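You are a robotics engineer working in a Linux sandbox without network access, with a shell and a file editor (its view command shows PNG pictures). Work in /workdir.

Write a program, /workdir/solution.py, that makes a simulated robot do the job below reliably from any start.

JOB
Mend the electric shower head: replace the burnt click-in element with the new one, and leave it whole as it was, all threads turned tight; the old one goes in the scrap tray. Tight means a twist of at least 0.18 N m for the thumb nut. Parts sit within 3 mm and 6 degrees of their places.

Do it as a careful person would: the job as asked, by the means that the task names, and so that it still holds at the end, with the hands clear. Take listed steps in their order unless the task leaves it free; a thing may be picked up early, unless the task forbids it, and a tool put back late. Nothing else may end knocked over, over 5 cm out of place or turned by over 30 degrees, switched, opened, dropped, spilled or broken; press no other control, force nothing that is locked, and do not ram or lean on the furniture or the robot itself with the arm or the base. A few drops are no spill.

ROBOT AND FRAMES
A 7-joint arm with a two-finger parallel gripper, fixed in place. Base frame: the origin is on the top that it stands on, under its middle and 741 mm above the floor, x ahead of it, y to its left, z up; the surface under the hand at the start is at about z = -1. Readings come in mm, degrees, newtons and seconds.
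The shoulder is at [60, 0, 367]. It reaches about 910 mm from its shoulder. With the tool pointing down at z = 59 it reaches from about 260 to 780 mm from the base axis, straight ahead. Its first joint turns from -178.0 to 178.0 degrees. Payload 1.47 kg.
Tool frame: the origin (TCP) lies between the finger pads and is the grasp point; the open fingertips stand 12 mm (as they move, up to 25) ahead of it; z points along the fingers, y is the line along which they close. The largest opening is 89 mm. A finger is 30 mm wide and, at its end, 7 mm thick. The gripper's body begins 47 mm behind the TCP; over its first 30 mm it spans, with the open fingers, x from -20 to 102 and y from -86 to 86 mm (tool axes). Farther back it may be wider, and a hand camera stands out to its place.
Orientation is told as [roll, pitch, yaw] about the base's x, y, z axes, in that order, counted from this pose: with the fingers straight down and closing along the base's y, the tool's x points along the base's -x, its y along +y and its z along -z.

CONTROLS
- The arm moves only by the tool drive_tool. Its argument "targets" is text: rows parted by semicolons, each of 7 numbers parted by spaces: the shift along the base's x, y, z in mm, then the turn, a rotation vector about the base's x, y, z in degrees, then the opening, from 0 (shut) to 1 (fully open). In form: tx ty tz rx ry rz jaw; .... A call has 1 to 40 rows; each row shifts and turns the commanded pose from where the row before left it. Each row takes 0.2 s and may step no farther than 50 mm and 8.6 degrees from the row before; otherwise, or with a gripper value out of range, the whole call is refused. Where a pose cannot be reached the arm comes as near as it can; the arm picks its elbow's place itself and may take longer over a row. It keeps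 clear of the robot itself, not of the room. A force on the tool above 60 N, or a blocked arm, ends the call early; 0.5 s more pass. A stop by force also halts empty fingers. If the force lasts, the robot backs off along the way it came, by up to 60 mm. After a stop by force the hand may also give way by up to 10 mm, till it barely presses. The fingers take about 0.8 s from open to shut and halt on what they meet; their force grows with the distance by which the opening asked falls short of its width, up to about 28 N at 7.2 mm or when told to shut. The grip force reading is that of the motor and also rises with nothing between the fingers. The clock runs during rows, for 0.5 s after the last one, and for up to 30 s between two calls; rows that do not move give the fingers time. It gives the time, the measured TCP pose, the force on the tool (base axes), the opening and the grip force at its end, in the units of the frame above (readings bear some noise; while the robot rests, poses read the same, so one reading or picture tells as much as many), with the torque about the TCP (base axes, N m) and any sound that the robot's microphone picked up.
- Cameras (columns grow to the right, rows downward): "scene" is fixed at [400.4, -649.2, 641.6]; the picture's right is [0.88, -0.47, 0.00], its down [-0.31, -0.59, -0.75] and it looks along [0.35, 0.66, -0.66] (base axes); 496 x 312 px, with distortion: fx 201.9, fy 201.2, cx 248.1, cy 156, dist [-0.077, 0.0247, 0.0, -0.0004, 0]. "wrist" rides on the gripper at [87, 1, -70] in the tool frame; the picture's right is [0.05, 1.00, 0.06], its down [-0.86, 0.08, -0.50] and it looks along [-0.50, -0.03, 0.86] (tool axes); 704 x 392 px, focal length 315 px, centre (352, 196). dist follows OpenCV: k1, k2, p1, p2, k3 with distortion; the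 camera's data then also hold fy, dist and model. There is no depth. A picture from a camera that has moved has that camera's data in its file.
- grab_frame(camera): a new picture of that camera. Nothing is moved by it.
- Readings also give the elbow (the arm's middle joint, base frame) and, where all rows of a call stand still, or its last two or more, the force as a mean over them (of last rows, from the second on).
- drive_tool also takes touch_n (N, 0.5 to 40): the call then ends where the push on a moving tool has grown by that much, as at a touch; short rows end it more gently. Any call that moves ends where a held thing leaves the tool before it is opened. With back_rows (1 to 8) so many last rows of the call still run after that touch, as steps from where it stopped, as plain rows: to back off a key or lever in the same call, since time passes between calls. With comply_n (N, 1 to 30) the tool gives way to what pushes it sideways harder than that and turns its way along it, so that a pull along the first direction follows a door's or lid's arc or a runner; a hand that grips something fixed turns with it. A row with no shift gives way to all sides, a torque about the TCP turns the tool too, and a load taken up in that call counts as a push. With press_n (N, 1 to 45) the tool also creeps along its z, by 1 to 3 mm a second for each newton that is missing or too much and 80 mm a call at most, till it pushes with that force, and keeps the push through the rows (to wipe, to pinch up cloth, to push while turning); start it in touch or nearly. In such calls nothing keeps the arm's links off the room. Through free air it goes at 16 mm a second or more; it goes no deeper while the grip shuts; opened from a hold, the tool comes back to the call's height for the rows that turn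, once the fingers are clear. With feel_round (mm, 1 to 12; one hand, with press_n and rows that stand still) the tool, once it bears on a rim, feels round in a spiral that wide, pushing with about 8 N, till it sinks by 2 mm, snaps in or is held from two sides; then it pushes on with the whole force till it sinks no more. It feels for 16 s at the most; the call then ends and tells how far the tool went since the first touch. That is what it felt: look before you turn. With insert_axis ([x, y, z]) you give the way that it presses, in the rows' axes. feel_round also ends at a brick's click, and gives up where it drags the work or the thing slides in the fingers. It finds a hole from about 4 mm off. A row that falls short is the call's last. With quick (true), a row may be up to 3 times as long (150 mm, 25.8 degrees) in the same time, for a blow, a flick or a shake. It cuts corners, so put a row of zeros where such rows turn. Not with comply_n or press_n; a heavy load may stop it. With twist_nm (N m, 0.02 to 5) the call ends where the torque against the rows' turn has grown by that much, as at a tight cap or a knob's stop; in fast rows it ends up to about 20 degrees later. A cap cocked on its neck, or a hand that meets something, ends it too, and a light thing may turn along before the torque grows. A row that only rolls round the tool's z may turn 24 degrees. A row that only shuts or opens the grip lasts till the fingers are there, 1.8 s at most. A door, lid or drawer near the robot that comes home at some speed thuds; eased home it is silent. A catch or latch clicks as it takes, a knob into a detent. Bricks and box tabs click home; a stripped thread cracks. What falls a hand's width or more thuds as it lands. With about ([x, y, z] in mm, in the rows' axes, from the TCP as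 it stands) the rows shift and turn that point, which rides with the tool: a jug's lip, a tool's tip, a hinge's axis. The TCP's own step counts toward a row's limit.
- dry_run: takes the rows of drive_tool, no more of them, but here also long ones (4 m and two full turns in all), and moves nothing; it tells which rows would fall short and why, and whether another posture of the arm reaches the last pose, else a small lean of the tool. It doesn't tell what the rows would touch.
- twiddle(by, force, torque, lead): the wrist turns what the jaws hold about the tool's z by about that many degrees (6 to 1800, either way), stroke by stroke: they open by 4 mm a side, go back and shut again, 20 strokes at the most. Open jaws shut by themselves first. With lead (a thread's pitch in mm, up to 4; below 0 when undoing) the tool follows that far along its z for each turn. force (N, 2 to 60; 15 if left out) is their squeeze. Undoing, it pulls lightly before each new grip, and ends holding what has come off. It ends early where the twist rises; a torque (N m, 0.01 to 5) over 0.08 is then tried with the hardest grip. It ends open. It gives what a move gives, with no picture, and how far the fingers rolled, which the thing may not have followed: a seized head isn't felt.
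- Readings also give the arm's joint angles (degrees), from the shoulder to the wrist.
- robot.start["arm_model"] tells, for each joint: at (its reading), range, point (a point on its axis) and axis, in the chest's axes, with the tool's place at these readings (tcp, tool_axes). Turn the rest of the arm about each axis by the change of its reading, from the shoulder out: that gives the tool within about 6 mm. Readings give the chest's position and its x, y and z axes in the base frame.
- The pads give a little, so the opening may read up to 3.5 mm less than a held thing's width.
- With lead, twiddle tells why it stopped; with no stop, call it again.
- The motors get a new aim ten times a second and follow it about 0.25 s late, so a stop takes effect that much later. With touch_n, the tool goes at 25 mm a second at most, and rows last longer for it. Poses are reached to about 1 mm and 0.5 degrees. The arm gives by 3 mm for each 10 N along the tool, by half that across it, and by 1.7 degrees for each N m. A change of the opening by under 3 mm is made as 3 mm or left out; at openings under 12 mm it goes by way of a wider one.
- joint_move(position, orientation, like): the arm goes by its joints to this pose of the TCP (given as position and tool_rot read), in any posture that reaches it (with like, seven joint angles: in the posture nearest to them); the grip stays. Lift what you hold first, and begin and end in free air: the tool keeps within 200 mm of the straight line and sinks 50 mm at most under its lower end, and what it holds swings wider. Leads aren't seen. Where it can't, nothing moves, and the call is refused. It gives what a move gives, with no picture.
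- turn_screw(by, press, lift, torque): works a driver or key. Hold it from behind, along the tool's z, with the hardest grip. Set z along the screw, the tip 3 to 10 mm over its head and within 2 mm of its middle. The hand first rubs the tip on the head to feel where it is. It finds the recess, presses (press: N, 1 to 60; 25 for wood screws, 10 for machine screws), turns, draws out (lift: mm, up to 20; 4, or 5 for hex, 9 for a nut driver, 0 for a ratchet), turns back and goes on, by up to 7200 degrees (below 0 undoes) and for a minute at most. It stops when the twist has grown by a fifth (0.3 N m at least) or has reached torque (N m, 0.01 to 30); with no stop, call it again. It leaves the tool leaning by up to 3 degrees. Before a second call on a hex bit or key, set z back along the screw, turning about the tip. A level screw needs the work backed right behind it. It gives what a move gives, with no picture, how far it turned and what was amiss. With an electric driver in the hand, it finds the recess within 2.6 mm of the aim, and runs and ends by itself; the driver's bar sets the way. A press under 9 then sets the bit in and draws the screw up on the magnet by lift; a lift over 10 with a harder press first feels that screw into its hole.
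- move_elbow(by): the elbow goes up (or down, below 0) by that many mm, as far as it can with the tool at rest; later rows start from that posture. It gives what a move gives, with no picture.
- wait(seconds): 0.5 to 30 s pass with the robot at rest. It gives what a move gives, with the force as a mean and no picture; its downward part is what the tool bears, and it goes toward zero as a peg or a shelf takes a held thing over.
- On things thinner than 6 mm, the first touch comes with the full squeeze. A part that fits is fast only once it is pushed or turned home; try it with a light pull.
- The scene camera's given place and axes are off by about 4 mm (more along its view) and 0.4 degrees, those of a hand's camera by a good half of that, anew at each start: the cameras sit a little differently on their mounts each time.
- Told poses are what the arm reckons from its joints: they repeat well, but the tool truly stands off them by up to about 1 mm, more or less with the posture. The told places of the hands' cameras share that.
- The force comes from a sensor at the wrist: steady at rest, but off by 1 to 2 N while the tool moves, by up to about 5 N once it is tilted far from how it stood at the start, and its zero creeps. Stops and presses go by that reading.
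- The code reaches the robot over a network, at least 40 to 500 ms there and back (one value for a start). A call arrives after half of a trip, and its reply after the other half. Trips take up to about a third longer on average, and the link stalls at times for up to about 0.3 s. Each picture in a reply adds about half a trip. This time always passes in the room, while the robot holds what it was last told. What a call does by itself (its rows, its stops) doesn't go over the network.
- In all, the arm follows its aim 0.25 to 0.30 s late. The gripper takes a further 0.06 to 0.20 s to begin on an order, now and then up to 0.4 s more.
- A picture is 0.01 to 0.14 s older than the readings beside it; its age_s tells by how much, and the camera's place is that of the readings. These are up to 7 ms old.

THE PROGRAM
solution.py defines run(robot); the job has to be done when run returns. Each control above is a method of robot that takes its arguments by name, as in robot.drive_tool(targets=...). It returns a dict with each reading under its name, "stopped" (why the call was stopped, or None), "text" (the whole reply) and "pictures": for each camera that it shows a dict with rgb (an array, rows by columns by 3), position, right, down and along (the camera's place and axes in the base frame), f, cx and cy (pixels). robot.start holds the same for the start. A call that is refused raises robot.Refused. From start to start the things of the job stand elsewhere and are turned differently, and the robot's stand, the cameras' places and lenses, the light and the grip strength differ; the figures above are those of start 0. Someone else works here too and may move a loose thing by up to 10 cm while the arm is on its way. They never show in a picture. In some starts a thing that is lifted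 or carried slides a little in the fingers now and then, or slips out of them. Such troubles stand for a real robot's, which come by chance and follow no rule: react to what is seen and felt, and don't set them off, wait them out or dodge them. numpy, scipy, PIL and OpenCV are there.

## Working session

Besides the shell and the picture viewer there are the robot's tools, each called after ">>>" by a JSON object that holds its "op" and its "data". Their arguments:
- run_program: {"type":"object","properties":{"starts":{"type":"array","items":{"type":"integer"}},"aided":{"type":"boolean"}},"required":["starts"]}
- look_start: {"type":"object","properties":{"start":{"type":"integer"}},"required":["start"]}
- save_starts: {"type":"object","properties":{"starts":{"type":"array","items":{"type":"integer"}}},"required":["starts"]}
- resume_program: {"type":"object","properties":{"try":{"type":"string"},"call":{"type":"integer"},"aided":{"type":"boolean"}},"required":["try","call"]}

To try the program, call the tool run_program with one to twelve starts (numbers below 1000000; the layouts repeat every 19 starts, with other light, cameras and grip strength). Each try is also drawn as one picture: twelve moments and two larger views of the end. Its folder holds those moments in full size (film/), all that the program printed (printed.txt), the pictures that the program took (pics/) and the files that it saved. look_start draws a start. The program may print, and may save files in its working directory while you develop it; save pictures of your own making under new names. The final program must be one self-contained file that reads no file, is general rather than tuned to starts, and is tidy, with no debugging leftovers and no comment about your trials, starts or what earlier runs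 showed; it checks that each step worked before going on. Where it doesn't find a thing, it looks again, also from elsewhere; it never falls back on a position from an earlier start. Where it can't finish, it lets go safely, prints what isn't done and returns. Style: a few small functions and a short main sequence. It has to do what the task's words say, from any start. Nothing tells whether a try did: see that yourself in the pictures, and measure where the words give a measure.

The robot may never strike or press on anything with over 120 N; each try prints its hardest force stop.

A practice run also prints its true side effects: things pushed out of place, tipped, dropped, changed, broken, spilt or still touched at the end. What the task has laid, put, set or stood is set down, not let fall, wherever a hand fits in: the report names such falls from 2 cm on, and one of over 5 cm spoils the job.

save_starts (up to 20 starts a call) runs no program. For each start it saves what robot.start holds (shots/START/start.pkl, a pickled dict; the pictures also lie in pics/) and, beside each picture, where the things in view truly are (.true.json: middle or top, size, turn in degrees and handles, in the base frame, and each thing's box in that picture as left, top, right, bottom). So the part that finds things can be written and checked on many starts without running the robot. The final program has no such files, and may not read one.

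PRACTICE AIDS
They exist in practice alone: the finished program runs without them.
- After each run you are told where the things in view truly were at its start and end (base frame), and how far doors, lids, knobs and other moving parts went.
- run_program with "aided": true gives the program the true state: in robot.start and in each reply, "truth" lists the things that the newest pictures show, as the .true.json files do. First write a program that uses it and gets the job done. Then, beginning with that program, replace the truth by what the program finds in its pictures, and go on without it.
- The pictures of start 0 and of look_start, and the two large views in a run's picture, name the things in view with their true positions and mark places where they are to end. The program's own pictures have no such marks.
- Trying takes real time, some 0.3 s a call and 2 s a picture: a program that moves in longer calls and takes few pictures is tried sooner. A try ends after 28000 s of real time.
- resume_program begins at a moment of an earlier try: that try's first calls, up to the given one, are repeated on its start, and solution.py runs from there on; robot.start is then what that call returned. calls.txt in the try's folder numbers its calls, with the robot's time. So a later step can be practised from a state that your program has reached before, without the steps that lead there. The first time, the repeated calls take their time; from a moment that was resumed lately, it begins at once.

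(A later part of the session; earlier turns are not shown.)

```bash
cd /workdir; cat dev/parts.py
```

```text
# ---------------------------------------------------------------- loose parts

def rod(radius, low, high, upper_radius=None):
    circle = level(np.arange(0, 360, 15))
    return np.vstack([radius * circle + low * UP, (upper_radius or radius) * circle + high * UP])


def plate_ear(angle):
    return np.array([[x, side * y, z] for x, y in ((54, 22), (96, 11), (103, 5)) for side in (-1, 1) for z in (0, 4)]) @ turn(angle * UP).T


NUT = [rod(7.7, 0, 6.2), np.vstack([rod(12.5, 6.2, 18.8), 20.3 * UP])]
ELEMENT = [rod(8, 0, 7) * [0.4, 1, 1], rod(14, 7, 11), rod(11.6, 11, 39), rod(11.6, 39, 42), rod(4, 42, 50)]
NEW_ELEMENT_COLOURS = {"orange": (0.4, 1, 0.3, 1, 1), "pale": (0.1, 0, 0.5, 0, 0)}  # their shares in each piece
PLATE = [*map(plate_ear, NUT_ANGLES), rod(61, 0, 8), rod(61, 8, 21, 47), rod(17, 21, 40)]
TRAY = [np.array([[a * x, b * y, z] for x, y, z in ((54, 45, 0), (57, 47, 29)) for a in (-1, 1) for b in (-1, 1)])]
# Colour; convex pieces; tilts at which it can rest; width and height of its grip; height of the fingertips when it stands;
# height of its foot in the head; depth of its fit.
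KINDS = {"thumb nut": ("dark", NUT, (0, 57, 90, 180), 25, 12.8, 6, -35.3, 9),
         "spray plate": ("pale", PLATE, (0,), 34, 33, 29, -40, 14),
         "restrictor": ("red", [rod(4, 0, 10), rod(15, 10, 18)], (0, 42.3, 90, 180), 30, 14, 11.5, -38.3, 9),
         "strainer": ("green", [rod(40, 0, 3), rod(17.5, 3, 12)], (0,), 36, 8, 5, -41, 12),
         "chamber": ("pale", [rod(27, 0, 59), rod(11, 59, 70)], (0, 90), 54, 38, 43, -99.8, 56),
         "spacer": ("blue", [rod(19, 0, 10)], (0, 90), 38, 5, 2.2, -56.8, 9),
         "burnt element": ("dark", ELEMENT, (0, 94.5, 32), 23.2, 26.5, 29, -98.8, 8),
         "new element": (None, ELEMENT, (0, 94.5, 32), 23.2, 26.5, 17, -98.8, 8),
         "scrap tray": ("red", TRAY, (0,), 0, 0, 0, 0, 0)}


class Part:
    """A loose thing: its shape about its middle, its seat in the head, and where it was last known to be."""

    def __init__(self, name, head, offset=(0.0, 0.0)):
        scale = 1.0 if name == "scrap tray" else head.scale
        self.name, colour, pieces, self.tilts, *sizes = name, *KINDS[name]
        self.width, waist, tips, foot, self.depth = np.multiply(scale, sizes)
        points = scale * np.vstack(pieces)
        self.half, self.radius = points[:, 2].max() / 2, np.hypot(points[:, 0], points[:, 1]).max()
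        self.points, self.pieces = points - self.half * UP, [scale * piece - self.half * UP for piece in pieces]
        self.colours = {colour: [1] * len(pieces)} if colour else NEW_ELEMENT_COLOURS
        self.grain, self.good_score = max(self.radius / 45, 1), 0.73 if name in ("new element", "scrap tray") else 0.87
        self.waist, self.grip_height = waist - self.half, tips - self.half + tip_length(self.width)
        self.seat = head.point(*offset) + (foot + self.half) * UP
        self.stuck, self.below = None, 0.0  # a part that sticks under it, and how far down that reaches
        self.note(self.seat, head.axes)

    def note(self, middle, frame):
        self.middle, self.frame, self.yaw = middle, frame, heading(frame[:, 1]) - 90
        self.nest = None  # the solids round it, if it has fallen onto the head
        self.tilt = min(self.tilts, key=lambda tilt: abs(np.cos(np.radians(tilt)) - frame[2, 2]))
        self.solids = [drum(middle + piece @ frame.T, self.below) for piece in self.pieces]
        if self.name == "scrap tray":
            self.solids = [(middle, frame, [52, 42, self.half], 10)]

    def at_rest(self, place, tilt, yaw):
        """Its (middle, frame) when it rests on that place."""
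        frame = turn(yaw * UP) @ turn([0, tilt, 0])
        return place + (self.below - (self.points @ frame[2]).min()) * UP, frame

    def drops(self, tilt):
        """The gaps over the bench at which it may be let go without tipping over."""
        return (0, 3, 6) if tilt or self.radius > 3 * self.half else (0,)

    def yaws(self, place, tilt):
        """The yaws that look different at this tilt."""
        if tilt:
            return easy_yaw(place) + np.arange(0, 360 if tilt < 180 else 1, 12)
        return self.yaw + np.array({"spray plate": range(-60, 60, 6), "scrap tray": range(0, 180, 9)}.get(self.name, [0]))


def thumb_nuts(head):
    return [Part("thumb nut", head, NUT_RADIUS * level(angle)[:2]) for angle in NUT_ANGLES]


def drum(points, below):
    """The upright cylinder round these points and what hangs under them, as a solid."""
    low, high = points.min(0) - below * UP, points.max(0)
    return (low + high) / 2, np.eye(3), (high - low) / 2 * UP, apart(points.T, (low + high) / 2).max()


def silhouette(part, shares, middle, frame, eye, size, cell):
    """The part as it looks from `eye` against the level plane through its middle, and a window round it."""
    image = np.zeros((6 * size + 3,) * 2, np.float32)
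    eye_height = (eye - middle) @ frame[:, 2]
    for piece, share in sorted(zip(part.pieces, shares), key=lambda p: -abs(p[0][:, 2].mean() - eye_height)):
        rays = middle + piece @ frame.T - eye
        flat = eye - middle + rays * (middle[2] - eye[2]) / rays[:, 2:]
        corners = np.round((3 * flat[:, 1::-1] / cell + 3 * size + 1) * 16).astype(np.int32)
        cv2.fillConvexPoly(image, cv2.convexHull(np.ascontiguousarray(corners)), share, shift=4)
    shape = blur(cv2.resize(image, None, fx=1 / 3, fy=1 / 3, interpolation=cv2.INTER_AREA), np.hypot(0.7, part.grain / cell))
    return shape, (ndimage.distance_transform_edt(shape < 0.1) * cell < 6).astype(np.float32)


def match(bench, part, views, middle, frames, reach, cell):
    """For each frame the (score, middle, frame) at which the part's outline best covers its colour in the views."""
    size = int((part.radius + 1.6 * part.half + 8) / cell)
    grid = plane(middle, (round(reach / cell) + size) * cell, cell)
    layers = list(product(views, part.colours))
    maps = [bench.likeness(view.colours(grid), colour) * bench.covers(grid) for view, colour in layers]
    maps = [(blur(np.nan_to_num(like), part.grain / cell), np.where(np.isnan(like), 0.25, 1).astype(np.float32)) for like in maps]
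    places, fits = grid[size:-size, size:-size].reshape(-1, 3), []
    vacant = bench.clearance(places, part) > 5 if reach > 20 else 1
    for frame in frames:
        common = total = 0
        for (view, colour), (like, seen) in zip(layers, maps):
            shape, window = silhouette(part, part.colours[colour], middle, frame, view.eye, size, cell)
            common = common + cv2.matchTemplate(like, shape, cv2.TM_CCORR)
            total = total + cv2.matchTemplate(like ** 2, window, cv2.TM_CCORR) + cv2.matchTemplate(seen, shape ** 2, cv2.TM_CCORR)
        score = (2 * common / total).ravel() * vacant
        fits.append((score.max(), places[score.argmax()], frame))
    return sorted(fits, key=lambda fit: -fit[0])


def sight(bench, part, views, near, reach, tilts=None):
    """The best (score, middle, frame) of the part at rest within `reach` of a place."""
    fits, cell = [], max(part.radius, 20) / 40
    for tilt, sunk in product(tilts or part.tilts, {0, part.below}):
        middles, frames = zip(*(part.at_rest(at(near, bench.top - sunk), tilt, yaw) for yaw in part.yaws(near, tilt)))
        for _, middle, frame in match(bench, part, views, middles[0], frames, reach, 2.5 * cell)[:4]:
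            turned = [turn(yaw * UP) @ frame for yaw in (np.arange(-5, 5.1) if len(frames) > 1 else [0])]
            fits.append(match(bench, part, views, middle, turned, 8 * cell, min(cell, 1.0))[0])
    FITS(part, fits, views)
    return max(fits, key=lambda fit: fit[0])


def look_at(hand, bench, part, target, earlier=()):
    """A picture of that place, from as near as the things round it allow, and from another side than the earlier ones."""
    def cost(further, pitch, twist):
        place, axes = hand.viewpoint(target, distance + further, pitch, twist)
        ray = unit(place + axes @ hand.eye - target)
        hidden = ramp(bench.clearance(target + np.outer(range(50, 200, 15), ray), part).min(), 28, 0)
        alike = sum(ramp(ray @ unit(view.eye - target), 0.4, 1) for view in earlier)
        return further / 70 + strain(place, axes) + abs(twist) / 100 + abs(pitch - 10) / 30 + 5 * hidden + 10 * alike, place, axes

    distance = 130 + 1.9 * part.radius
    options = product((0, 50, 100, 170, 260), (-25, -8, 10, 26, 40, 55), (0, -50, 50, -100, 100))
    for total, place, axes in sorted((cost(*option) for option in options), key=lambda c: c[0]):
        if total < np.inf and min(room_at(bench, place, axes, FULL_OPENING, load=hand.load())) > 20:
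            travel(hand, bench, place, axes)
            break
    return bench.hide_others(hand.view("look " + part.name), part)


def examine(hand, bench, part, near, doubt):
    """(score, middle, frame, view, None) of the part near this place. If it is not as it was left, it takes two views to tell."""
    view = look_at(hand, bench, part, near)
    score, middle, frame = sight(bench, part, [view], near, 8, [part.tilt])
    if doubt or score < part.good_score or np.linalg.norm(middle - part.middle) > 3:
        score, middle, frame = sight(bench, part, [view], near, 130)
        LOG("rough", score, middle)
        if score > 0.45:
            view = view if apart(middle, near) < 25 else look_at(hand, bench, part, middle)
            score, middle, frame = sight(bench, part, [view, look_at(hand, bench, part, middle, [view])], middle, 14)
    SEEN(part, score, middle, frame)
    return score, middle, frame, view, None


def fit_fallen(bench, part, views):
    """The best (score, middle, frame) of the part at any height and tilt on the head."""
    grids = np.array([plane(bench.head.point(z=z), 130, 3.0) for z in range(-105, 10, 5)])
    votes = sum(np.nan_to_num(bench.likeness(view.colours(grids), *part.colours)) for view in views)
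    near = grids.reshape(-1, 3)[ndimage.gaussian_filter(votes ** 2, (0, part.radius / 5, part.radius / 5)).argmax()]
    frames = [turn(yaw * UP) @ turn([0, tilt, 0]) for tilt in range(0, int(max(30, *part.tilts)) + 31, 15) for yaw in range(0, 360, 20)]
    cell = max(part.radius, 20) / 40
    fit = max((match(bench, part, views, near + z * UP, frames, 15, 3 * cell)[0] for z in range(-18, 13, 6)), key=lambda f: f[0])
    for step in (9, 6, 6, 3, 3):
        frames = [fit[2] @ turn([x, y, 0]) for x, y in product((-step, 0, step), repeat=2)]
        fit = max((match(bench, part, views, fit[1] + z * step / 3 * UP, frames, 6 * cell, cell)[0] for z in (-1, 0, 1)), key=lambda f: f[0])
    return fit


def fit_fallen_plate(bench, plate, views):
    """The same for the plate, which is as white as the cup: its rings of holes show where it is."""
    pixels = [(view, view.pixels(rough[0] - 17 * UP)) for view in views if (rough := spot_head(view))]
    if len(pixels) < 2:
        return 0, plate.middle, plate.frame
    sights = [[view.points(pixel, z) for view, pixel in pixels] for z in plate.seat[2] + np.arange(-20, 40)]
    return 1, np.mean(sights[np.var(sights, 1).sum(1).argmin()], 0) - 3 * UP, plate.frame


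def examine_head(hand, bench, part):
    """(score, middle, frame, view, nest) of the part, if it lies on or in the head."""
    names, head, views = list(KINDS), bench.head, []
    seated = [Part(name, head) for name in names[names.index(part.name) + 1:7]]
    seated += [nut for nut in thumb_nuts(head) if nut.name == part.name and apart(nut.seat, part.seat)]
    nest = bench.opened_solids(head.scale) + [solid for other in seated for solid in other.solids]
    twin, (colour, shares) = Part(part.name, head), next(iter(part.colours.items()))
    twin.colours = {"grey" if colour in ("dark", "pale") else colour: shares}
    alike = nest[:1] + [solid for other in seated if other.name == part.name for solid in other.solids]
    part.solids = []
    for twist in (-110, 0, 110):
        travel(hand, bench, *hand.viewpoint(head.point(z=-40), 205, 8, twist))
        views.append(bench.hide_others(hand.view("head " + part.name), twin, alike if colour == "dark" else ()))
    fit = (fit_fallen_plate if part.name == "spray plate" else fit_fallen)(bench, twin, views)
    SEEN(part, *fit)
    return *fit, views[0], nest


def sightings(hand, bench, part, doubt):
    """Examines where the part may be: where it was last known, the head, and whatever looks like it from high up."""
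    last = at(part.middle, bench.top)
    rest = part.at_rest(last, part.tilt, part.yaw)[0]
    over_head = apart(last, bench.head.centre) < 130 and part.middle[2] > rest[2] + 10
    if over_head:
        yield examine_head(hand, bench, part)
    yield examine(hand, bench, part, rest, doubt)
    for count, station in enumerate([last] + sorted((bench.point(*place) for place in STATIONS), key=lambda place: apart(place, last))):
        if count == 3 and not over_head:
            yield examine_head(hand, bench, part)
        travel(hand, bench, *hand.overhead(station, 430))
        score, middle, _ = sight(bench, part, [bench.hide_others(hand.view("wide " + part.name), part)], station, 300)
        LOG("wide", part.name, score, middle)
        if score > 0.5:
            yield examine(hand, bench, part, middle, doubt)


def locate(hand, bench, part, doubt=False):
    """Finds how the part rests, and returns a view of it."""
    fits = []
    for fit in sightings(hand, bench, part, doubt):
        fits.append(fit)
        if fit[0] > part.good_score:
            break
    score, middle, frame, view, nest = max(fits, key=lambda fit: fit[0])
    if score < 0.6:
        raise NotFound(f"the {part.name} was not found")
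    if middle[2] < bench.top + part.below:
        part.below = 0.0
    part.note(middle, frame)
    part.nest = nest
    return view
```

```bash
cd /workdir; cat dev/plan.py
```

```text
# ---------------------------------------------------------------- planning

def box_balls(low, high, step, radius=0.0):
    spans = [np.linspace(a + radius, b - radius, int(np.ceil((b - a - 2 * radius) / step)) + 1) for a, b in zip(low, high)]
    return np.array([[*point, radius] for point in product(*spans)])


@lru_cache
def hand_balls(opening):
    """Balls (centre, radius) that fill the fingers, the gripper's body, the camera and the wrist, in the tool frame."""
    fingers = [box_balls(*box, *size) for box, size in zip(finger_boxes(opening), ((6, 0), (8, 2), (14, 4), (16, 4)) * 2)]
    body = [((-24, -56, -135), (30, 56, -45)), ((-58, -28, -135), (0, 28, -74)), ((20, -35, -115), (108, 35, -50))]
    return np.vstack(fingers + [box_balls(*box, 16, 10) for box in body] + [[[0, 0, z, 42] for z in range(-150, -260, -20)]])


def balls_at(place, axes, opening, load=np.zeros((0, 4))):
    """The hand, its load and the near end of the forearm as balls in the base frame."""
    balls = np.vstack([hand_balls(round(opening)), load])
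    wrist = place - 247 * axes[:, 2]
    hinge = unit(np.cross(axes[:, 2], at(wrist - SHOULDER, 0)))
    joint = wrist + 76 * np.cross(axes[:, 2], hinge)
    forearm = [joint + a * hinge + b * unit(SHOULDER + 50 * UP - joint) for a, b in product((-40, 0, 40), (0, 45, 90, 135))]
    return np.vstack([place + balls[:, :3] @ axes.T, forearm]), np.r_[balls[:, 3], [45] * 12]


def room_at(bench, place, axes, opening, but=None, load=np.zeros((0, 4))):
    """How far the hand is from the things on the bench, and from its top."""
    centres, radii = balls_at(place, axes, opening, load)
    return (bench.clearance(centres, but) - radii).min(), (centres[:, 2] - radii).min() - bench.top


def strain(place, axes):
    """How awkward a pose is for the arm; infinite where it is out of reach."""
    wrist = place - 247 * axes[:, 2] - SHOULDER
    along = wrist @ axes[:, 2]
    stretch = np.hypot(along, np.sqrt(wrist @ wrist - along ** 2) - 76)
    inner = np.hypot(wrist[0], wrist[1])
    bearing, _, _, twist, *lean = to_polar(place, axes)
    twist, lean = abs(twist) / 120, np.linalg.norm(lean) / 60
    behind = ramp(bearing + 15 * (twist + lean), 85, 105)
    if stretch > 648 or inner < 205 or twist > 1.15:
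        return np.inf
    return twist ** 2 + lean ** 2 + 4 * (twist * lean) ** 2 + ramp(stretch, 590, 640) + ramp(inner, 270, 200) + 2 * behind


def effort(bench, part, place, axes, opening, way=UP):
    """The cost of coming in to this pose from the direction `way`; infinite where it can't be done."""
    cost = max(strain(place, axes), strain(place + 45 * way, axes))
    for offset in (0 * way, 22 * way, 45 * way, 45 * way + 35 * UP, 45 * way + 70 * UP):
        if cost < np.inf:
            room, height = room_at(bench, place + offset, axes, opening, part)
            cost += np.inf if room < 1 or height < 0.5 else 4 / room * (1 if offset.any() else 2)
    return cost


def tip_depth(axes, width):
    """How far the lowest corner of the fingertips is under the TCP."""
    return 15 * abs(axes[2, 0]) - tip_length(width) * axes[2, 2]


def upright_grips(part):
    """Grips (penalty, place, axes, width, opening) on a standing part; a leaning hand is only for moving it to a better place."""
    for twist, lean in product(range(-105, 106, 15), (0, -20, 20, 40, 55)):
        axes = downward(easy_yaw(part.middle) + twist, lean)
        pinch = part.middle + (part.grip_height - tip_length(part.width) + 11) * UP
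        yield (8 if lean else 0), pinch - (tip_length(part.width) - 11) * axes[:, 2], axes, part.width, part.width + 18


def least_tilt(part, place, axes):
    """How near to upright the part can be put down from this grip."""
    for tilt in part.tilts:
        raising = turn((tilt - part.tilt) * part.frame[:, 1])
        height = ((place - part.middle - part.points @ part.frame.T) @ raising[2]).max() + max(part.drops(tilt))
        raised = raising @ axes
        if tilt == part.tilt or (height > tip_depth(raised, part.width) + 0.8 and raised[2, 0] > -0.6 and raised[2, 2] < -0.49):
            return tilt


def waist_grips(part, top):
    """Grips across a toppled part, with the pads clear of its wider pieces; those that can raise it come first."""
    waist, tip = part.middle + part.waist * part.frame[:, 2], tip_length(part.width)
    waist[2] = max(waist[2], top + 8.2)
    wider = part.middle + part.points[abs(part.points[:, 1]) > part.width / 2 + 0.7] @ part.frame.T
    for turned, lean in product((0, 180), np.arange(-45, 61, 7.5)):
        axes, options = downward(part.yaw + turned, -lean if turned else lean), []
        for across, depth in product(range(-10, 11, 2), (3, 4.5, 6.5, 9, 12)):
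            place = waist - axes @ [across, 0, tip - depth]
            x, _, z = ((wider - place) @ axes).T
            if place[2] - tip_depth(axes, part.width) > top + 1.8 and not ((abs(x) < 16.5) & (z < tip + 1.5)).any():
                tilt = least_tilt(part, place, axes)
                options.append((bool(tilt) + tilt / 30 + 3 / min(depth, 15 - abs(across)), place))
        if options and (lean < 50 or abs(to_polar(waist, axes)[3]) < 20):
            penalty, place = min(options, key=lambda option: option[0])
            for aside in (0, -5, 5, -8, 8):
                yield penalty + (aside / 6) ** 2, place + aside * axes[:, 1], axes, part.width, part.width + 18


def end_grips(part, top):
    """Grips on a toppled part from end to end or from corner to corner, for where its sides are out of reach."""
    points = part.points @ part.frame.T
    for turned, slant in product((90, -90), range(-55, 56, 11)):
        yaw = part.yaw + turned + slant
        across = points @ level(yaw + 90)
        width, ends = np.ptp(across), [points[across > across.max() - 1].mean(0), points[across < across.min() + 1].mean(0)]
        for lean, aside in product(range(-50, 51, 5), (0, -6, 6, -11, 11)):
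            axes = downward(yaw, lean)
            pinch = part.middle + at(np.mean(ends, 0), 0) - aside * axes[:, 0]
            depth = (top + 2 + tip_depth(axes, width) - pinch[2]) / -axes[2, 2]
            spread = abs(at(ends[0] - ends[1], 0) @ axes) / 2
            margin = min(tip_length(width) - depth - spread[2], 15 - abs(aside) - spread[0])
            if margin > 3 and width + 9 < FULL_OPENING:
                yield 2.5 + part.tilt / 30 + abs(slant) / 12 + 8 / margin, pinch - depth * axes[:, 2], axes, width, width + 9


def resting_grips(part, top):
    return [*waist_grips(part, top), *end_grips(part, top)] if part.tilt else upright_grips(part)


def fallen_grips(bench, part):
    """Grips on a part that lies askew on the head: those for its nearest way to rest, tipped along with it."""
    twin, axis = Part(part.name, bench.head), part.frame[:, 2]
    twin.note(*twin.at_rest(at(part.middle, 0), part.tilt, heading(axis)))
    tipping = turn(swing(twin.frame[:, 2], axis))
    for (penalty, place, axes, width, _), roll in product(resting_grips(twin, 0), range(-36, 37, 9) if part.tilt else [0]):
        rolled = turn(roll * axis) @ tipping
        for spare in (7, 18):
            yield penalty / 3 + 14 / spare, part.middle + rolled @ (place - twin.middle), rolled @ axes, width, width + spare


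def best_grip(bench, part, failed=()):
    """The easiest Grip on the part where it now rests, unlike the ones that failed; None if there is no room for any."""
    grips = fallen_grips(bench, part) if part.nest else resting_grips(part, bench.top)
    best = np.inf, None
    for penalty, place, axes, width, opening in sorted(grips, key=lambda g: g[0] + strain(*g[1:3])):
        penalty += 2 * sum(apart(place, grip.place) < 15 and np.linalg.norm(axes - grip.axes) < 0.8 for grip in failed)
        for extra, way in ((0, UP), (0.5, -axes[:, 2])):
            if penalty + extra + strain(place, axes) < best[0]:
                cost = penalty + extra + effort(bench, part, place, axes, opening, way)
                best = min(best, (cost, Grip(place, axes, width, opening, way)), key=lambda b: b[0])
    LOG("grip cost", part.name, best[0])
    return best[1]


def shoves(bench, part):
    """Level pushes (penalty, start, end) through the part's place, along free ways; the more room they lead to, the better."""
    outline = part.points[::3] @ part.frame.T
    size = apart(outline.T, (0, 0)).max()
    for way, length in product(level(bench.head.yaw + np.arange(0, 360, 15)), (10, 35, 70, 110)):
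        track = part.middle + np.outer(np.arange(0, length + size + 10, 5), way)
        room, goal = bench.clearance(track[:, None] + 0.8 * outline, part).min(1), at(track[-1], bench.top + 30)
        if room.min() > min(room[0] - 0.5, 8) and bench.covers(goal + 60 * way):
            penalty = length / 60 + sum(min(effort(bench, part, goal, downward(easy_yaw(goal) + a), 60), 4) for a in (-60, 0, 60))
            penalty += max(abs(apart(goal, SHOULDER) - 480) - 200, 0) / 10
            for aside in (0, -5, 5, -10, 10):
                through = at(part.middle, bench.top) + aside * np.cross(UP, way)
                yield penalty + (aside / 8) ** 2, through - (size + 26) * way, through + length * way


def best_shove(bench, part):
    """The tool's (start, end, axes) for the easiest of those pushes with shut fingertips."""
    bearing, leans = heading(part.middle - SHOULDER), range(-48, 49, 16)
    hands = [from_polar([bearing, 0, 0, *turns])[1] for turns in product(range(-120, 121, 30), leans, leans)]
    tips = [(at(-tip_length(0) * axes[:, 2], tip_depth(axes, 0) + 7 * abs(axes[2, 1]) + 2.5), axes) for axes in hands]
    tips = [(strain(part.middle + offset, axes), offset, axes) for offset, axes in tips]
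    for (penalty, start, end), (cost, offset, axes) in sorted(product(shoves(bench, part), tips), key=lambda p: p[0][0] + p[1][0]):
        places = np.linspace(start, end, 7) + offset
        if cost < np.inf and all(room_at(bench, places[i], axes, 0, part)[0] > 2 for i in (3, 1, 6, 2, 4, 5)):
            if effort(bench, None, places[0], axes, 0, -axes[:, 2]) + strain(places[-1], axes) < np.inf:
                LOG("shove cost", penalty, cost)
                return places[0], places[-1], axes
    raise Trouble(f"the {part.name} lies where the hand can't get at it")


def free_spots(bench, part):
    """Bare places (penalty, place) for the part: before its seat, and the roomier the better. The plate has first choice."""
    spots, bare = bench.grid[::2, ::2].reshape(-1, 3), bench.room[::2, ::2].ravel()
    spare, plate = np.minimum(bare + 10, bench.clearance(spots)) - part.radius, Part("spray plate", bench.head)
    if plate.name not in (other.name for other in bench.parts | {part}):
        spare = np.minimum(spare, apart(spots.T, next(free_spots(bench, plate))[1]) - plate.radius - part.radius)
    penalty = (apart(spots.T, part.seat - 50 * bench.head.axes[:, 1]) / 100 + 3 * ramp(abs(apart(spots.T, SHOULDER) - 450), 150, 250)
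               + 3 * ramp(spare, 45, 10) + 2 * ramp(bench.clearance(spots + 110 * UP), 110, 60) + np.where(spare > 12, 0, np.inf))
    for _ in range(12):
        spot = spots[penalty.argmin()]
        yield penalty.min(), spot
        penalty[apart(spots.T, spot) < 50] = np.inf


def clearing(bench, part):
    """A place near by with room for a hand that comes in low from the robot's side, or leans the other way."""
    def cost(spot):
        low, back = (effort(bench, part, spot + 32 * UP, downward(easy_yaw(spot), lean), part.width + 18) for lean in (60, -33))
        return min(low, 20) + min(back, 10) + apart(spot, part.middle) / 500

    return min(bench.grid[::8, ::8][bench.room[::8, ::8] > 60], key=cost)


def best_drop(hand, bench, rests):
    """Of these (penalty, (middle, frame)) for the held part, the tool pose for the easiest."""
    best = np.inf, None
    poses = [(penalty, hand.pose_for(*rest)) for penalty, rest in rests]
    for penalty, pose in sorted(poses, key=lambda p: p[0] + strain(*p[1])):
        if penalty + strain(*pose) < best[0]:
            best = min(best, (penalty + effort(bench, hand.held, *pose, hand.width + 16), pose), key=lambda b: b[0])
    LOG("drop cost", hand.held.name, best[0])
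    if best[1] is None:
        raise Trouble(f"there is no way to put the {hand.held.name} down")
    return best[1]


def rests_for(bench, part):
    """Standing at a free place; or else, for a toppled part, in the open and tilted toward the robot."""
    for (penalty, spot), yaw, gap in product(free_spots(bench, part), range(0, 360, 15), part.drops(0)):
        yield penalty + gap, part.at_rest(spot + (gap - part.below) * UP, 0, yaw)
    spot = clearing(bench, part) if part.tilt else None
    for tilt in part.tilts[1:part.tilts.index(part.tilt) + 1]:
        for yaw, gap in product(range(-180, 180, 10), part.drops(tilt)):
            yield 12 + tilt / 15 + abs(yaw) / 25 + gap / 3, part.at_rest(spot + gap * UP, tilt, easy_yaw(spot) + yaw)


def legs(start, end):
    """Poses that split a way into pieces short enough for joint moves."""
    change = to_polar(*end) - to_polar(*start)
    return arc(start, end, 1 + int(max(abs(change[0]) / 70, np.linalg.norm(change[4:]) / 45)))


def joint_path(hand, start, end):
    """The poses that the tool passes in those joint moves."""
    joints = hand.arm.posture(*start, like=hand.joints)
    for leg in legs(start, end):
        for joints in np.linspace(joints, hand.arm.posture(*leg), 16):
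            yield hand.arm.pose(joints)


def lowest_clear(floor, is_clear):
    """The lowest height from `floor` up that passes the test."""
    for z in np.arange(min(floor, 400), 420, 10):
        if is_clear(z):
            return z
    raise Trouble("there is no clear way for the hand")


def carry(hand, bench, place, axes):
    """Takes the held part to this pose, as low over the bench as the things on it allow."""
    def clear_height(spot, turned):
        return lowest_clear(floor, lambda z: min(room_at(bench, at(spot, z), turned, hand.width, load=hand.load())) > 22)

    start, floor = (hand.aim, hand.aim_axes), min(hand.aim[2], place[2])
    poses = [start] + arc(start, (place, axes), len(steps(start, (at(place, hand.aim[2]), axes), 14)))
    needed = ndimage.maximum_filter([hand.aim[2], *(clear_height(*pose) for pose in poses), place[2]], 3)[1:-1]
    heights = [max(needed - 14 * abs(np.arange(len(poses)) - index)) for index in range(len(poses))]
    hand.go(place, axes, via=[(at(spot, z), turned) for (spot, turned), z in zip(poses, heights)])


def travel(hand, bench, place, axes, opening=FULL_OPENING):
    """Goes to this pose clear of everything. An empty hand goes up, across by its joints, and down while it opens."""
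    def ends(z):
        return (at(hand.aim, max(z, hand.aim[2])), hand.aim_axes), (at(place, max(z, place[2])), axes)

    def is_clear(z):
        poses = chain(ends(z), arc(*ends(z), 24), joint_path(hand, *ends(z)))
        return all(min(room_at(bench, *pose, max(hand.width, opening))) > 14 for pose in poses)

    if hand.held:
        return carry(hand, bench, place, axes)
    start, end = ends(lowest_clear(min(hand.aim[2], place[2]), is_clear))
    if start[0][2] > hand.aim[2] + 1:
        hand.go(*start)
    for leg in legs(start, end):
        hand.jump(*leg)
    if np.linalg.norm(hand.aim - place) > 1 or opening != hand.opening:
        hand.go(place, axes, opening)
```

```bash
cd /workdir; cat dev/bench.py; cat dev/dbg.py; cat dev/final.py; cat dev/slip2.py; cat dev/build.sh
```

```text
# ---------------------------------------------------------------- the bench

# Places to look down on, in the head's axes; the first four show all of the bench that is needed.
STATIONS = ((-230, 90), (-130, -230), (130, -230), (230, 90), (0, -130), (130, 0), (-130, 0), (380, -100), (-380, -100))
FRONT_EDGE, SIDE_EDGE, WALL = -385, 600, 380
ROBOT_STAND = (np.array([0.0, 44.0, 0.0]), np.eye(3), [140, 176, 118], 16)


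def ramp(value, zero, one):
    return np.clip((value - zero) / (one - zero), 0, 1)


def gaps(points, solid):
    """Distances to a solid: (middle, axes, half sizes, rounding) of an upright box with rounded sides; a tube if that is negative."""
    middle, axes, half, rounding = solid
    out = np.maximum(abs((points - middle) @ axes) - half, 0)
    beside = np.hypot(out[..., 0], out[..., 1]) - abs(rounding)
    return np.hypot(np.maximum(abs(beside) - 2 if rounding < 0 else beside, 0), out[..., 2])


class Bench:
    """The bench top round the head: its colour, its bare places and what stands on it."""

    def __init__(self, head):
        self.head, self.parts = head, set()
        self.top = head.point(z=-108.5)[2] - 24
        self.fixture = self.fixture_solids(head.scale)

    def point(self, x, y, z=0.0):
        return at(self.head.centre, self.top) + self.head.axes @ [x, y, z]

    def local(self, points):
        return (points - self.point(0, 0)) @ self.head.axes

    def fixture_solids(self, s):
        """The head with its ears, pipe and base plate, and the slotted block beside it."""
        axes, height = self.head.axes, self.head.centre[2] - self.top
        ears = [(self.head.point(*(70 * level(a) - 36 * UP)), axes @ turn(a * UP), [19 * s, 0, 26 * s], 15 * s) for a in NUT_ANGLES]
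        return ears + [(self.point(0, 0), axes, [0, 0, height], 18 * s), (self.point(0, 0), axes, [0, 0, height - 20 * s], 64 * s),
                       (self.point(0, 30), axes, [60, 90, 18], 15), (self.point(0, 100), axes, [30, 40, 70 * s], 0),
                       (self.point(220, 50), axes, np.multiply([29, 24, 15], s), 0), ROBOT_STAND]

    def opened_solids(self, s):
        """The same without the head's loose parts: the cup's socket, floor, wall and ears."""
        axes, point = self.head.axes, self.head.point
        cup = [(point(z=-110), axes, [0, 0, high * s], radius * s) for radius, high in ((22, 18), (60, 10), (-56, 19), (-62, 70))]
        ears = [(point(*(84 * level(a) - 44 * UP)), axes @ turn(a * UP), [7 * s, 0, 17 * s], 15 * s) for a in NUT_ANGLES]
        return cup + ears + self.fixture[5:]

    def survey(self, hand):
        """Learns the top's colour, where it is bare, and where the leaflet's slope begins."""
        views = []
        for station in STATIONS[:4]:
            hand.go(*hand.overhead(self.point(*station), 430), FULL_OPENING)
            views.append(hand.view("survey"))
        flat = plane(np.zeros(3), 600, 5.0)
        self.grid = self.point(0, 0) + flat @ self.head.axes.T
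        colours = np.array([view.colours(self.grid) for view in views])
        front = (abs(flat[..., 0]) < 200) & (abs(flat[..., 1] + 250) < 100)
        self.wood = np.nanmedian(tint(colours[:, front]), (0, 1)) - self.head.white
        bare = (self.likeness(colours, "wood") > 0.5).any(0) & (flat[..., 1] > FRONT_EDGE)
        paper = ndimage.binary_opening(~bare & (flat[..., 1] > 135), np.ones((1, 9))) | (flat[..., 1] > WALL - 50)
        self.slope_foot = flat[:, 0, 0], ndimage.minimum_filter(flat[0, paper.argmax(1), 1], 7) - 5
        self.room = 5.0 * ndimage.distance_transform_edt(ndimage.median_filter(bare, 5) & self.covers(self.grid))
        return views

    def covers(self, points):
        x, y, _ = np.moveaxis(self.local(points), -1, 0)
        before_robot = (points[..., 0] > -40) & (np.hypot(points[..., 0], points[..., 1]) > 150)
        return before_robot & (abs(x) < SIDE_EDGE) & (y > FRONT_EDGE) & (y < np.interp(x, *self.slope_foot) + 15)

    def likeness(self, log, colour):
        """How much each log colour looks like the named one, from 0 to 1."""
        tints = tint(log) - self.head.white
        red, yellow, woody = tints[..., 0], tints[..., 1], tints @ self.wood / (self.wood @ self.wood)
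        usual = abs(red - self.wood[0]) < 0.1
        redder, lighter = (value - (np.median(value[usual]) if usual.any() else other)
                           for value, other in ((red, self.wood[0]), (log[..., 0], np.nan)))
        return {"wood": ramp(woody, 0.4, 0.7) * ramp(redder, 0.3, 0.1),
                "red": ramp(redder, 0.06, 0.19),
                "orange": ramp(redder / np.clip(0.57 - self.wood[0], 0.1, 0.19), 0.35, 1),
                "green": ramp(red, 0.0, -0.3) * ramp(yellow, -0.2, 0.0),
                "blue": ramp(yellow, -0.05, -0.3),
                "grey": ramp(red + yellow, 0.02, -0.05) * ramp(red + yellow, -0.45, -0.3) * ramp(red, -0.2, -0.12),
                "dark": ramp(woody + 0.8 * lighter, 0.35, 0.05) * ramp(redder, 0.25, 0.1),
                "pale": ramp(woody, 0.8, 0.5) * ramp(abs(red), 0.4, 0.25) * ramp(yellow, -0.35, -0.2)}[colour].astype(np.float32)

    def loose_solids(self, but):
        return [solid for part in self.parts - {but} for solid in part.solids]

    def hide_others(self, view, part, more=()):
        """Leaves out of the picture the known things that could be taken for this part."""
        alike = self.fixture[:-1] if {"dark", "pale"} & set(part.colours) else []
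        for middle, axes, half, rounding in [*self.loose_solids(part), *alike, *more]:
            corners = box_corners(np.negative(half), half)[:, None] + rounding * level(np.arange(0, 360, 30))
            view.hide(np.maximum(middle + corners.reshape(-1, 3) @ axes.T, [-np.inf, -np.inf, self.top]))
        return view

    def clearance(self, points, but=None):
        """Distances from these points to the nearest thing that stands on the bench or behind it."""
        x, y, z = np.moveaxis(self.local(points), -1, 0)
        slope = np.maximum(0.34 * z - 0.94 * (y - np.interp(x, *self.slope_foot)), z - 300)
        solids = (but.nest if but and but.nest else self.fixture) + self.loose_solids(but)
        return np.min([slope, WALL - y] + [gaps(points, solid) for solid in solids], 0)

import pickle, sys, time as _time
np.set_printoptions(suppress=True,precision=2,linewidth=170)
sys.stdout=open('log.txt','w',1)
def LOG(*a): print(*[round(float(v),2) if isinstance(v,(float,np.floating)) else v for v in a])
NPIC=[0]; LAST=[None]; UNTIL=None
def MOVED(h,rows,o):
    r=h.now; q=to_polar(h.place,h.axes); st=r['stopped'] or ''
    for k,v in (('force on the tool changed','TOUCH'),('torque grew','TWIST'),('it sank','SANK')):
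        if k in st: st=v+st[14:17]
    print('  m t',r['time'],'n',len(rows),','.join('%s=%s'%(k[:5],v) for k,v in o.items()),'p',*r['position'],'d',*(h.place-h.aim).round(1),'tw %.0f ln %.0f'%(q[3],np.hypot(*q[4:])),'F',*r['wrist_force'],'Tz',r['wrist_torque'][2],'w',r['width'],'j',*map(round,r['joint angles']),st[:200] or (r['text'][r['text'].index('out of reach'):][:130].replace(chr(10),' ') if 'out of reach' in r['text'] else ''),r.get('heard',''))
def SAVE(h,r,tag,mount=None):
    p=dict(r['pictures']['wrist']); p['tool']=(h.place,h.axes); p['width']=h.width; p['truth']=LAST[0]=r.get('truth'); p['mount']=np.zeros(6) if mount is None else mount; p['hold']=h.hold if h.held else None
    NPIC[0]+=1
    pickle.dump(p,open('v%03d_%s.pkl'%(NPIC[0],tag.replace(' ','_')),'wb'))
def TRUE(part,near):
    ts=[t for t in LAST[0] or [] if part.name.split()[0] in t['name'] and 'centre' in t]
    return min(ts,key=lambda t:apart(t['centre'],near)) if ts else None
def SEEN(part,score,middle,frame):
    t=TRUE(part,middle)
    print('SEEN',NPIC[0],part.name,'%.2f'%score,middle,'tilt %.0f way %.0f'%(np.degrees(np.arccos(np.clip(frame[2,2],-1,1))),heading(frame[:,2])),'from last %.1f'%apart(middle,part.middle),*(('err',middle-t['centre'],'yaw',t['yaw'],'tilt',t['tilt']) if t else ()))
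def SHOT(h,tag,part):
    h.view(tag+' '+part.name); m=h.place+h.axes@h.hold[0] if h.held else part.seat if tag in('seated','tight','snug') else part.middle; t=TRUE(part,m)
    print('SHOT',NPIC[0],tag,part.name,*(('true-thought',t['centre']-m,'yaw',t['yaw'],'tilt',t['tilt']) if t else ()))
def FITS(part,fits,views):
    if len(views)>1:
        d={}
        for s,m,f in fits: t=round(np.degrees(np.arccos(np.clip(f[2,2],-1,1)))); d[t]=max(d.get(t,0),round(float(s),3))
        print('fits',d)
def KEEP(H,h): pickle.dump((H.centre,H.yaw,H.scale,h.mount),open('head.pkl','wb')); print('HEAD',H.centre,H.yaw,H.scale)
def STEP(name,h):
    print('STEP',name,h.now['time'])
    if name==UNTIL: raise KeyError('until')
def safely(f):
    def g(robot):
        try: f(robot)
        except Exception:
            import traceback; traceback.print_exc(file=sys.stdout)
    return g
"""Builds the tidy solution.py: no hooks, no dbg."""
import re, subprocess
DOC = '''"""Mends an electric shower head: swaps its burnt click-in element for the new one.

The hand camera finds the head by its spray holes, and the loose parts by colour and outline. The nuts and the
inner parts are parked on the bench, the elements are changed, and all goes back in the reverse order. Each part
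is looked for anew before it is taken, so one that was moved or that slipped is found, stood up and used again.
Lengths are in mm, angles in degrees, forces in N; places are in the base frame unless said otherwise.
"""
'''
src = "".join(open(f"/workdir/dev/{m}.py").read() for m in "hand view head bench parts plan job".split())
out = []
for line in src.split("\n"):
    s = line.strip()
    if re.match(r"(LOG|SAVE|MOVED|SEEN|SHOT|FITS|KEEP|STEP)\(", s) or s == "@safely":
        continue
    line = re.sub(r"return SHOT\(.*\)$", "return", line)
    line = re.sub(r'hand\.view\("[^"]*"( \+ part\.name)?\)', "hand.view()", line)
    line = line.replace('def view(self, tag=""):', "def view(self):")
    out.append(line)
text = DOC + "\n".join(out)
assert not re.search(r"\b(LOG|SAVE|MOVED|SEEN|SHOT|FITS|KEEP|STEP)\b", text)
open("/workdir/solution.py", "w").write(text)
subprocess.run("cd /workdir; python -m py_compile solution.py; python -m pyflakes solution.py; wc -l solution.py; awk 'length>130' solution.py | wc -l", shell=True)

RNG=np.random.default_rng(int(_time.time()*1000)%100000); ARMED=[None]; DONE=set()
_drive=Hand.drive; _carry=carry
def carry(hand,bench,place,axes):
    p=hand.held; out=apart(hand.aim,p.seat)<12; back=apart(place,p.seat)<12
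    if (out or back) and (id(p),out) not in DONE:
        DONE.add((id(p),out))
        if RNG.random()<CHANCE.get(p.name,(0,0))[int(back)]: ARMED[0]=(p.seat,RNG.uniform(0,25 if 'nut' in p.name else 60))
    return _carry(hand,bench,place,axes)
def drive(self,rows,**o):
    if self.held and ARMED[0] is not None and not o:
        (c,r),ARMED[0]=ARMED[0],None
        rows=np.array(rows,float); P=self.aim+np.cumsum(rows[:,:3],0)
        i=int(abs(apart(P.T,c)-r).argmin()); part=self.held
        rows=rows[:i+1]; rows[max(i-1,0):,6]=self.width+8
        self.held=None; _drive(self,rows); self.held=part; self.release()
        print('EMULATED SLIP',part.name,'r %.0f'%apart(P[i],c))
        self.robot.wait(seconds=1)
        raise Missed('emulated slip')
    return _drive(self,rows,**o)
Hand.drive=drive
#!/bin/sh
# build.sh [UNTIL]
cd /workdir/dev; (cat hand.py view.py head.py bench.py parts.py plan.py dbg.py; [ -n "$1" ] && echo "UNTIL='$1'"; cat job.py) > ../solution.py; python -m py_compile ../solution.py; python -m pyflakes ../solution.py 2>/dev/null; wc -l ../solution.py
```

```bash
cd /workdir; cat dev/hand.py; cat tmp/ed.py; cat tmp/c.py
```

```text
from collections import namedtuple
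from contextlib import suppress
from functools import lru_cache
from itertools import chain, product

import cv2
import numpy as np
from scipy import ndimage, optimize
from scipy.spatial import cKDTree
from scipy.spatial.transform import Rotation

UP = np.array([0.0, 0.0, 1.0])
SHOULDER = np.array([60.0, 0.0, 367.0])
FINGERS_DOWN = np.diag([-1.0, 1.0, -1.0])
FULL_OPENING = 88.8
TIGHT = 0.18  # N m
GIVE = np.array([0.13, 0.13, 0.33])  # of the arm, in mm per newton

Grip = namedtuple("Grip", "place axes width opening way")


class Trouble(Exception):
    """A step did not work."""


class Missed(Trouble):
    """A part or the hand is not where, or not as, it should be; the step can be tried again."""


class NotFound(Trouble):
    """A part is nowhere to be seen on the bench."""


def turn(vector):
    return Rotation.from_rotvec(vector, degrees=True).as_matrix()


def turn_vector(matrix):
    return Rotation.from_matrix(matrix).as_rotvec(degrees=True)


def wrap(angle, period=360.0):
    return (angle + period / 2) % period - period / 2


def level(angle):
    """Level unit vector(s) at that angle from the base's x."""
    a = np.radians(angle)
    return np.stack([np.cos(a), np.sin(a), 0 * a], -1)


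def heading(vector):
    return np.degrees(np.arctan2(vector[1], vector[0]))


def unit(vector):
    return vector / np.linalg.norm(vector, axis=-1, keepdims=True)


def at(place, z):
    return np.array([place[0], place[1], z])


def apart(a, b):
    return np.hypot(a[0] - b[0], a[1] - b[1])


def swing(a, b):
    """The shortest rotation vector that takes direction a to b."""
    cross = np.cross(a, b)
    size = np.linalg.norm(cross)
    return cross / max(size, 1e-9) * np.degrees(np.arctan2(size, a @ b))


def downward(yaw, lean=0.0):
    """Tool axes with the fingers down; a lean raises the camera's side."""
    return turn(yaw * UP) @ turn([0, lean, 0]) @ FINGERS_DOWN


def easy_yaw(place):
    """The yaw at which the last joint is in the middle of its range."""
    return heading(at(place, 0) - SHOULDER) + 180


def tip_length(opening):
    """How far the fingertips stand ahead of the TCP."""
    return np.interp(opening, [0, 10, 25, 40, 55, 70, 89], [24.6, 25.2, 25.5, 24.7, 22.6, 19.1, 13.0])


def to_polar(place, axes):
    """A pose as (bearing, radius, height, twist from the easy yaw, lean sideways, lean inward)."""
    bearing, lean = heading(place - SHOULDER), swing(-UP, axes[:, 2])
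    twist = wrap(heading((turn(-lean) @ axes)[:, 0]) - bearing)
    return np.array([bearing, apart(place, SHOULDER), place[2], twist, lean @ level(bearing), lean @ level(bearing + 90)])


def from_polar(q):
    lean = q[4] * level(q[0]) + q[5] * level(q[0] + 90)
    return at(SHOULDER + q[1] * level(q[0]), q[2]), turn(lean) @ downward(q[0] + 180 + q[3])


def arc(start, end, count):
    """The `count` poses that lead from one pose to another, round the robot."""
    return [from_polar(q) for q in np.linspace(to_polar(*start), to_polar(*end), count + 1)[1:]]


def steps(start, end, longest):
    """The (shift, turn) rows along that arc, as few as the limits allow."""
    for count in range(1, 200):
        poses = [start] + arc(start, end, count)
        rows = np.array([[*p1 - p0, *turn_vector(r1 @ r0.T)] for (p0, r0), (p1, r1) in zip(poses, poses[1:])])
        if np.linalg.norm(rows[:, :3], axis=1).max() < longest and np.linalg.norm(rows[:, 3:], axis=1).max() < 8.4:
            return rows


class Arm:
    """The chain of joints, by the robot's own model of it."""

    def __init__(self, start):
        self.model, self.chest = start["arm_model"], np.array(start["chest position"])

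    def pose(self, joints):
        place, axes = np.array(self.model["tcp"]), np.transpose(self.model["tool_axes"])
        turns = turn((joints - self.model["at"])[:, None] * self.model["axis"])
        for point, rotation in zip(self.model["point"][::-1], turns[::-1]):
            place, axes = point + rotation @ (place - point), rotation @ axes
        return self.chest + place, axes

    def posture(self, place, axes, like=None):
        """Joint angles for a pose: near `like`, or else with the elbow up and the wrist unwound."""
        def misses(joints):
            there, turned = self.pose(joints)
            return np.r_[there - place, 5 * turn_vector(turned @ axes.T), 0.02 * (joints - like)]

        if like is None:
            bearing, _, _, twist, _, lean = to_polar(place, axes)
            like = [bearing - twist / 7, 20, twist / 7, 120, 0, 35 + lean, -twist]
        return optimize.least_squares(misses, like, ftol=1e-4).x


class Hand:
    """Moves the tool and keeps track of the pose that it was last told."""

    def __init__(self, robot):
        self.robot, self.arm, self.now = robot, Arm(robot.start), robot.start
        self.aim, self.aim_axes = self.place, self.axes
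        self.opening = self.width
        self.mount, self.idle = np.zeros(6), self.force
        self.held, self.hold, self.heard = None, None, ""
        camera = robot.grab_frame(camera="wrist")["pictures"]["wrist"]
        self.eye = self.axes.T @ (camera["position"] - self.place)
        self.gaze = self.axes.T @ unit(camera["along"] - 0.08 * camera["down"])

    place = property(lambda self: np.array(self.now["position"], float))
    force = property(lambda self: np.array(self.now.get("mean force", self.now["wrist_force"]), float))
    torque = property(lambda self: np.array(self.now["wrist_torque"], float))
    width = property(lambda self: self.now["width"])
    joints = property(lambda self: self.now["joint angles"])
    twist = property(lambda self: to_polar(self.aim, self.aim_axes)[3])

    @property
    def axes(self):
        return Rotation.from_euler("xyz", self.now["tool_rot"], degrees=True).as_matrix() @ FINGERS_DOWN

    def drive(self, rows, **options):
        """Runs rows of (shift, turn, opening in mm); returns why they were stopped, if they were."""
        rows = np.round(np.array(rows, float), 3)
        text = "; ".join(" ".join(f"{v:.3f}" for v in (*r[:6], np.clip(r[6] / FULL_OPENING, 0, 1))) for r in rows)
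        self.now = self.robot.drive_tool(targets=text, **options)
        self.opening = rows[-1, 6]
        shift = rows[:, :3].sum(0)
        stopped = self.now["stopped"] or ("out of reach" if "out of reach" in self.now["text"] else None)
        if stopped and "touch_n" in options and not rows[:, 3:6].any() and "row's line" in stopped:
            self.aim = self.aim + unit(shift) * (unit(shift) @ (self.place - self.aim))
        elif stopped or "press_n" in options or "comply_n" in options:
            self.aim, self.aim_axes = self.place - (0 if stopped else 0.3 * self.force[2] * UP), self.axes
        else:
            self.aim = self.aim + shift
            for row in rows:
                self.aim_axes = turn(row[3:6]) @ self.aim_axes
        MOVED(self, rows, options)
        self.listen()
        return stopped

    def listen(self):
        self.heard += self.now.get("heard", "")
        if self.held and (self.width < 5 or "left the tool" in self.now["text"]):
            self.release()
            raise Missed("the part slipped out of the fingers")

    def still(self, opening=None):
        return [0, 0, 0, 0, 0, 0, self.opening if opening is None else opening]

    def grip(self, opening):
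        self.drive([self.still(opening)])

    def line(self, place, step=20.0, **options):
        """A straight move that keeps the tool's axes."""
        shift = place - self.aim
        n = int(np.clip(np.ceil(np.linalg.norm(shift) / step), 1, 40))
        return self.drive([[*shift / n, 0, 0, 0, self.opening]] * n, **options)

    def rise(self, by, step=20.0, **options):
        return self.line(self.aim + by * UP, step, **options)

    def bear(self, force):
        """Shifts the tool till what it touches pushes it up with about this force, and no longer sideways."""
        self.line(self.aim + GIVE * (self.force - self.idle - force * UP))

    def take(self, part):
        """Notes how the part sits between the fingers."""
        self.held, self.hold = part, ((part.middle - self.place) @ self.axes * [1, 0, 1], self.axes.T @ part.frame)

    def release(self, spare=16):
        """Opens the fingers, and notes where that leaves the part."""
        if self.held:
            self.held.note(self.place + self.axes @ self.hold[0], self.axes @ self.hold[1])
        self.held = None
        self.grip(self.width + spare)

    def pose_for(self, middle, frame):
        """The tool pose that brings the held part to this one."""
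        axes = frame @ self.hold[1].T
        return middle - axes @ self.hold[0], axes

    def load(self):
        """The held part, with what may hang under it, as balls in the tool frame."""
        if not self.held:
            return np.zeros((0, 4))
        points = np.vstack([self.held.points] + [rod(min(self.held.radius + 25, 45), 0, -self.held.half - self.held.below)] * bool(self.held.below))
        return np.pad(self.hold[0] + points @ self.hold[1].T, ((0, 0), (0, 1)))

    def settle(self):
        """In free air the tool stands where it was told: takes up any difference."""
        miss = self.place - self.aim
        self.aim = self.aim + miss * (1.0 if np.linalg.norm(miss) > 1.5 else 0.2)
        miss = turn_vector(self.axes @ self.aim_axes.T)
        self.aim_axes = turn(miss * (1.0 if np.linalg.norm(miss) > 0.7 else 0.2)) @ self.aim_axes
        self.idle = self.force

    def go(self, place, axes=None, opening=None, via=()):
        """A move through free air, on arcs round the robot; slower with a part in the hand."""
        poses = [(self.aim, self.aim_axes), *via, (place, self.aim_axes if axes is None else axes)]
        rows = [[*row, self.opening if opening is None else opening]
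                for leg in zip(poses, poses[1:]) for row in steps(*leg, 22 if self.held else 40)]
        for first in range(0, len(rows), 40):
            stopped = self.drive(rows[first:first + 40])
            if stopped:
                raise (Missed if "reach" in stopped else Trouble)(stopped)
        self.settle()

    def jump(self, place, axes):
        """Goes to a pose by the joints, which also undoes any winding up of the arm."""
        angles = Rotation.from_matrix(axes @ FINGERS_DOWN).as_euler("xyz", degrees=True)
        try:
            self.now = self.robot.joint_move(position=place.tolist(), orientation=angles.tolist(),
                                             like=self.arm.posture(place, axes).tolist())
        except self.robot.Refused:
            LOG("REFUSED")
            return self.go(place, axes)
        self.aim, self.aim_axes = place, axes
        self.settle()
        MOVED(self, [], {'JUMP': "%.1f/%.0f" % (np.linalg.norm(place - self.place), abs(self.arm.posture(place, axes) - self.joints).max())})
        self.listen()
        if self.now["stopped"]:
            raise Trouble(self.now["stopped"])

    def view(self, tag=""):
        reply = self.robot.grab_frame(camera="wrist")
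        SAVE(self, reply, tag, self.mount)
        return View(reply["pictures"]["wrist"], (self.place, self.axes), self.width, self.mount)

    def viewpoint(self, target, distance, pitch=0.0, twist=0.0):
        """The tool pose from which the camera sees `target`; at a pitch of 30 it looks straight down."""
        axes = downward(easy_yaw(target) + twist, pitch)
        return target - axes @ (self.eye + distance * self.gaze), axes

    def overhead(self, target, height):
        radius = apart(target, SHOULDER)
        short = radius - np.clip(radius, 400, 740)
        return self.viewpoint(target, np.hypot(short, height), 26 + np.degrees(np.arctan2(short, height)))
def sub(name,*pairs):
    p=f'/workdir/dev/{name}.py'; s=open(p).read()
    for a,b in zip(pairs[::2],pairs[1::2]):
        assert s.count(a)==1,(s.count(a),a)
        s=s.replace(a,b)
    open(p,'w').write(s)
def redef(name,fn,text):
    """Replace a top-level def/class or method by name."""
    import re
    p=f'/workdir/dev/{name}.py'; L=open(p).read().split('\n')
    i=[k for k,l in enumerate(L) if re.match(r'\s*(def|class) %s\b'%fn,l)]; assert len(i)==1,(fn,i); i=i[0]
    ind=len(L[i])-len(L[i].lstrip()); j=i+1
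    while j<len(L) and (not L[j].strip() or len(L[j])-len(L[j].lstrip())>ind): j+=1
    while not L[j-1].strip(): j-=1
    L[i:j]=text.strip('\n').split('\n') if text else []
    open(p,'w').write(re.sub(r'\n{4,}','\n\n\n','\n'.join(L)))
import sys,json,glob,pickle,os,time,warnings
warnings.simplefilter('ignore')
sys.path.insert(0,'/workdir/tmp')
from mont import mont
for m in ('hand','view','head','bench','parts','plan'):
    if os.path.exists(f'/workdir/dev/{m}.py'): exec(compile(open(f'/workdir/dev/{m}.py').read(),f'/workdir/dev/{m}.py','exec'))
LOG=print; FITS=lambda *a: None
np.set_printoptions(suppress=True,precision=2,linewidth=170)
def loadv(d,pat,mount=np.zeros(6)):
    o=[]
    for f in sorted(glob.glob(f'{d}/v*{pat}*.pkl')):
        p=pickle.load(open(f,'rb')); v=View(p,p['tool'],p['width'],p['mount'] if np.any(p.get('mount',0)) else mount); v.name=f; v.truth=p['truth']; o.append(v)
    return o
def rundir(n): return glob.glob(f'/workdir/runs/{n:03d}_*')[0]
def tobgr(log): return (np.exp(np.nan_to_num(log))-12).clip(0,255).astype(np.uint8)[:,:,::-1].copy()
def lay(k,pat='01[34]'):
    d=sorted(glob.glob(f'/workdir/runs/{pat}_start{k}'))[-1]
    c,yaw,s,mount=pickle.load(open(d+'/head.pkl','rb'))[:4]
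    return d,Head(c,yaw,s),mount
class FakeHand:
    def __init__(s,V): s.V=list(V)
    def go(s,*a): pass
    def overhead(s,*a): return (0,0)
    def view(s,t): s.V=s.V[1:]+s.V[:1]; return s.V[-1]
def mkbench(k,pat='01[34]'):
    d,H,mount=lay(k,pat)
    H.white=np.nanmedian(tint(loadv(d,'cal',mount)[0].colours(H.centre+13*H.scale*level(np.arange(0,360,10)))),0)
    B=Bench(H); V=B.survey(FakeHand(loadv(d,'survey',mount)[:4])); B.d=d; B.mount=mount
    return B,V
def truth(V,name):
    return [t for v in V for t in v.truth or [] if t['name']==name and 'centre' in t]
def overlay(im,v,part,m,f,col=(255,255,0)):
    for pc in part.pieces:
        cv2.polylines(im,[cv2.convexHull((v.pixels(m+pc@f.T)*16).astype(np.int32))],True,col,1,cv2.LINE_AA,4)
```

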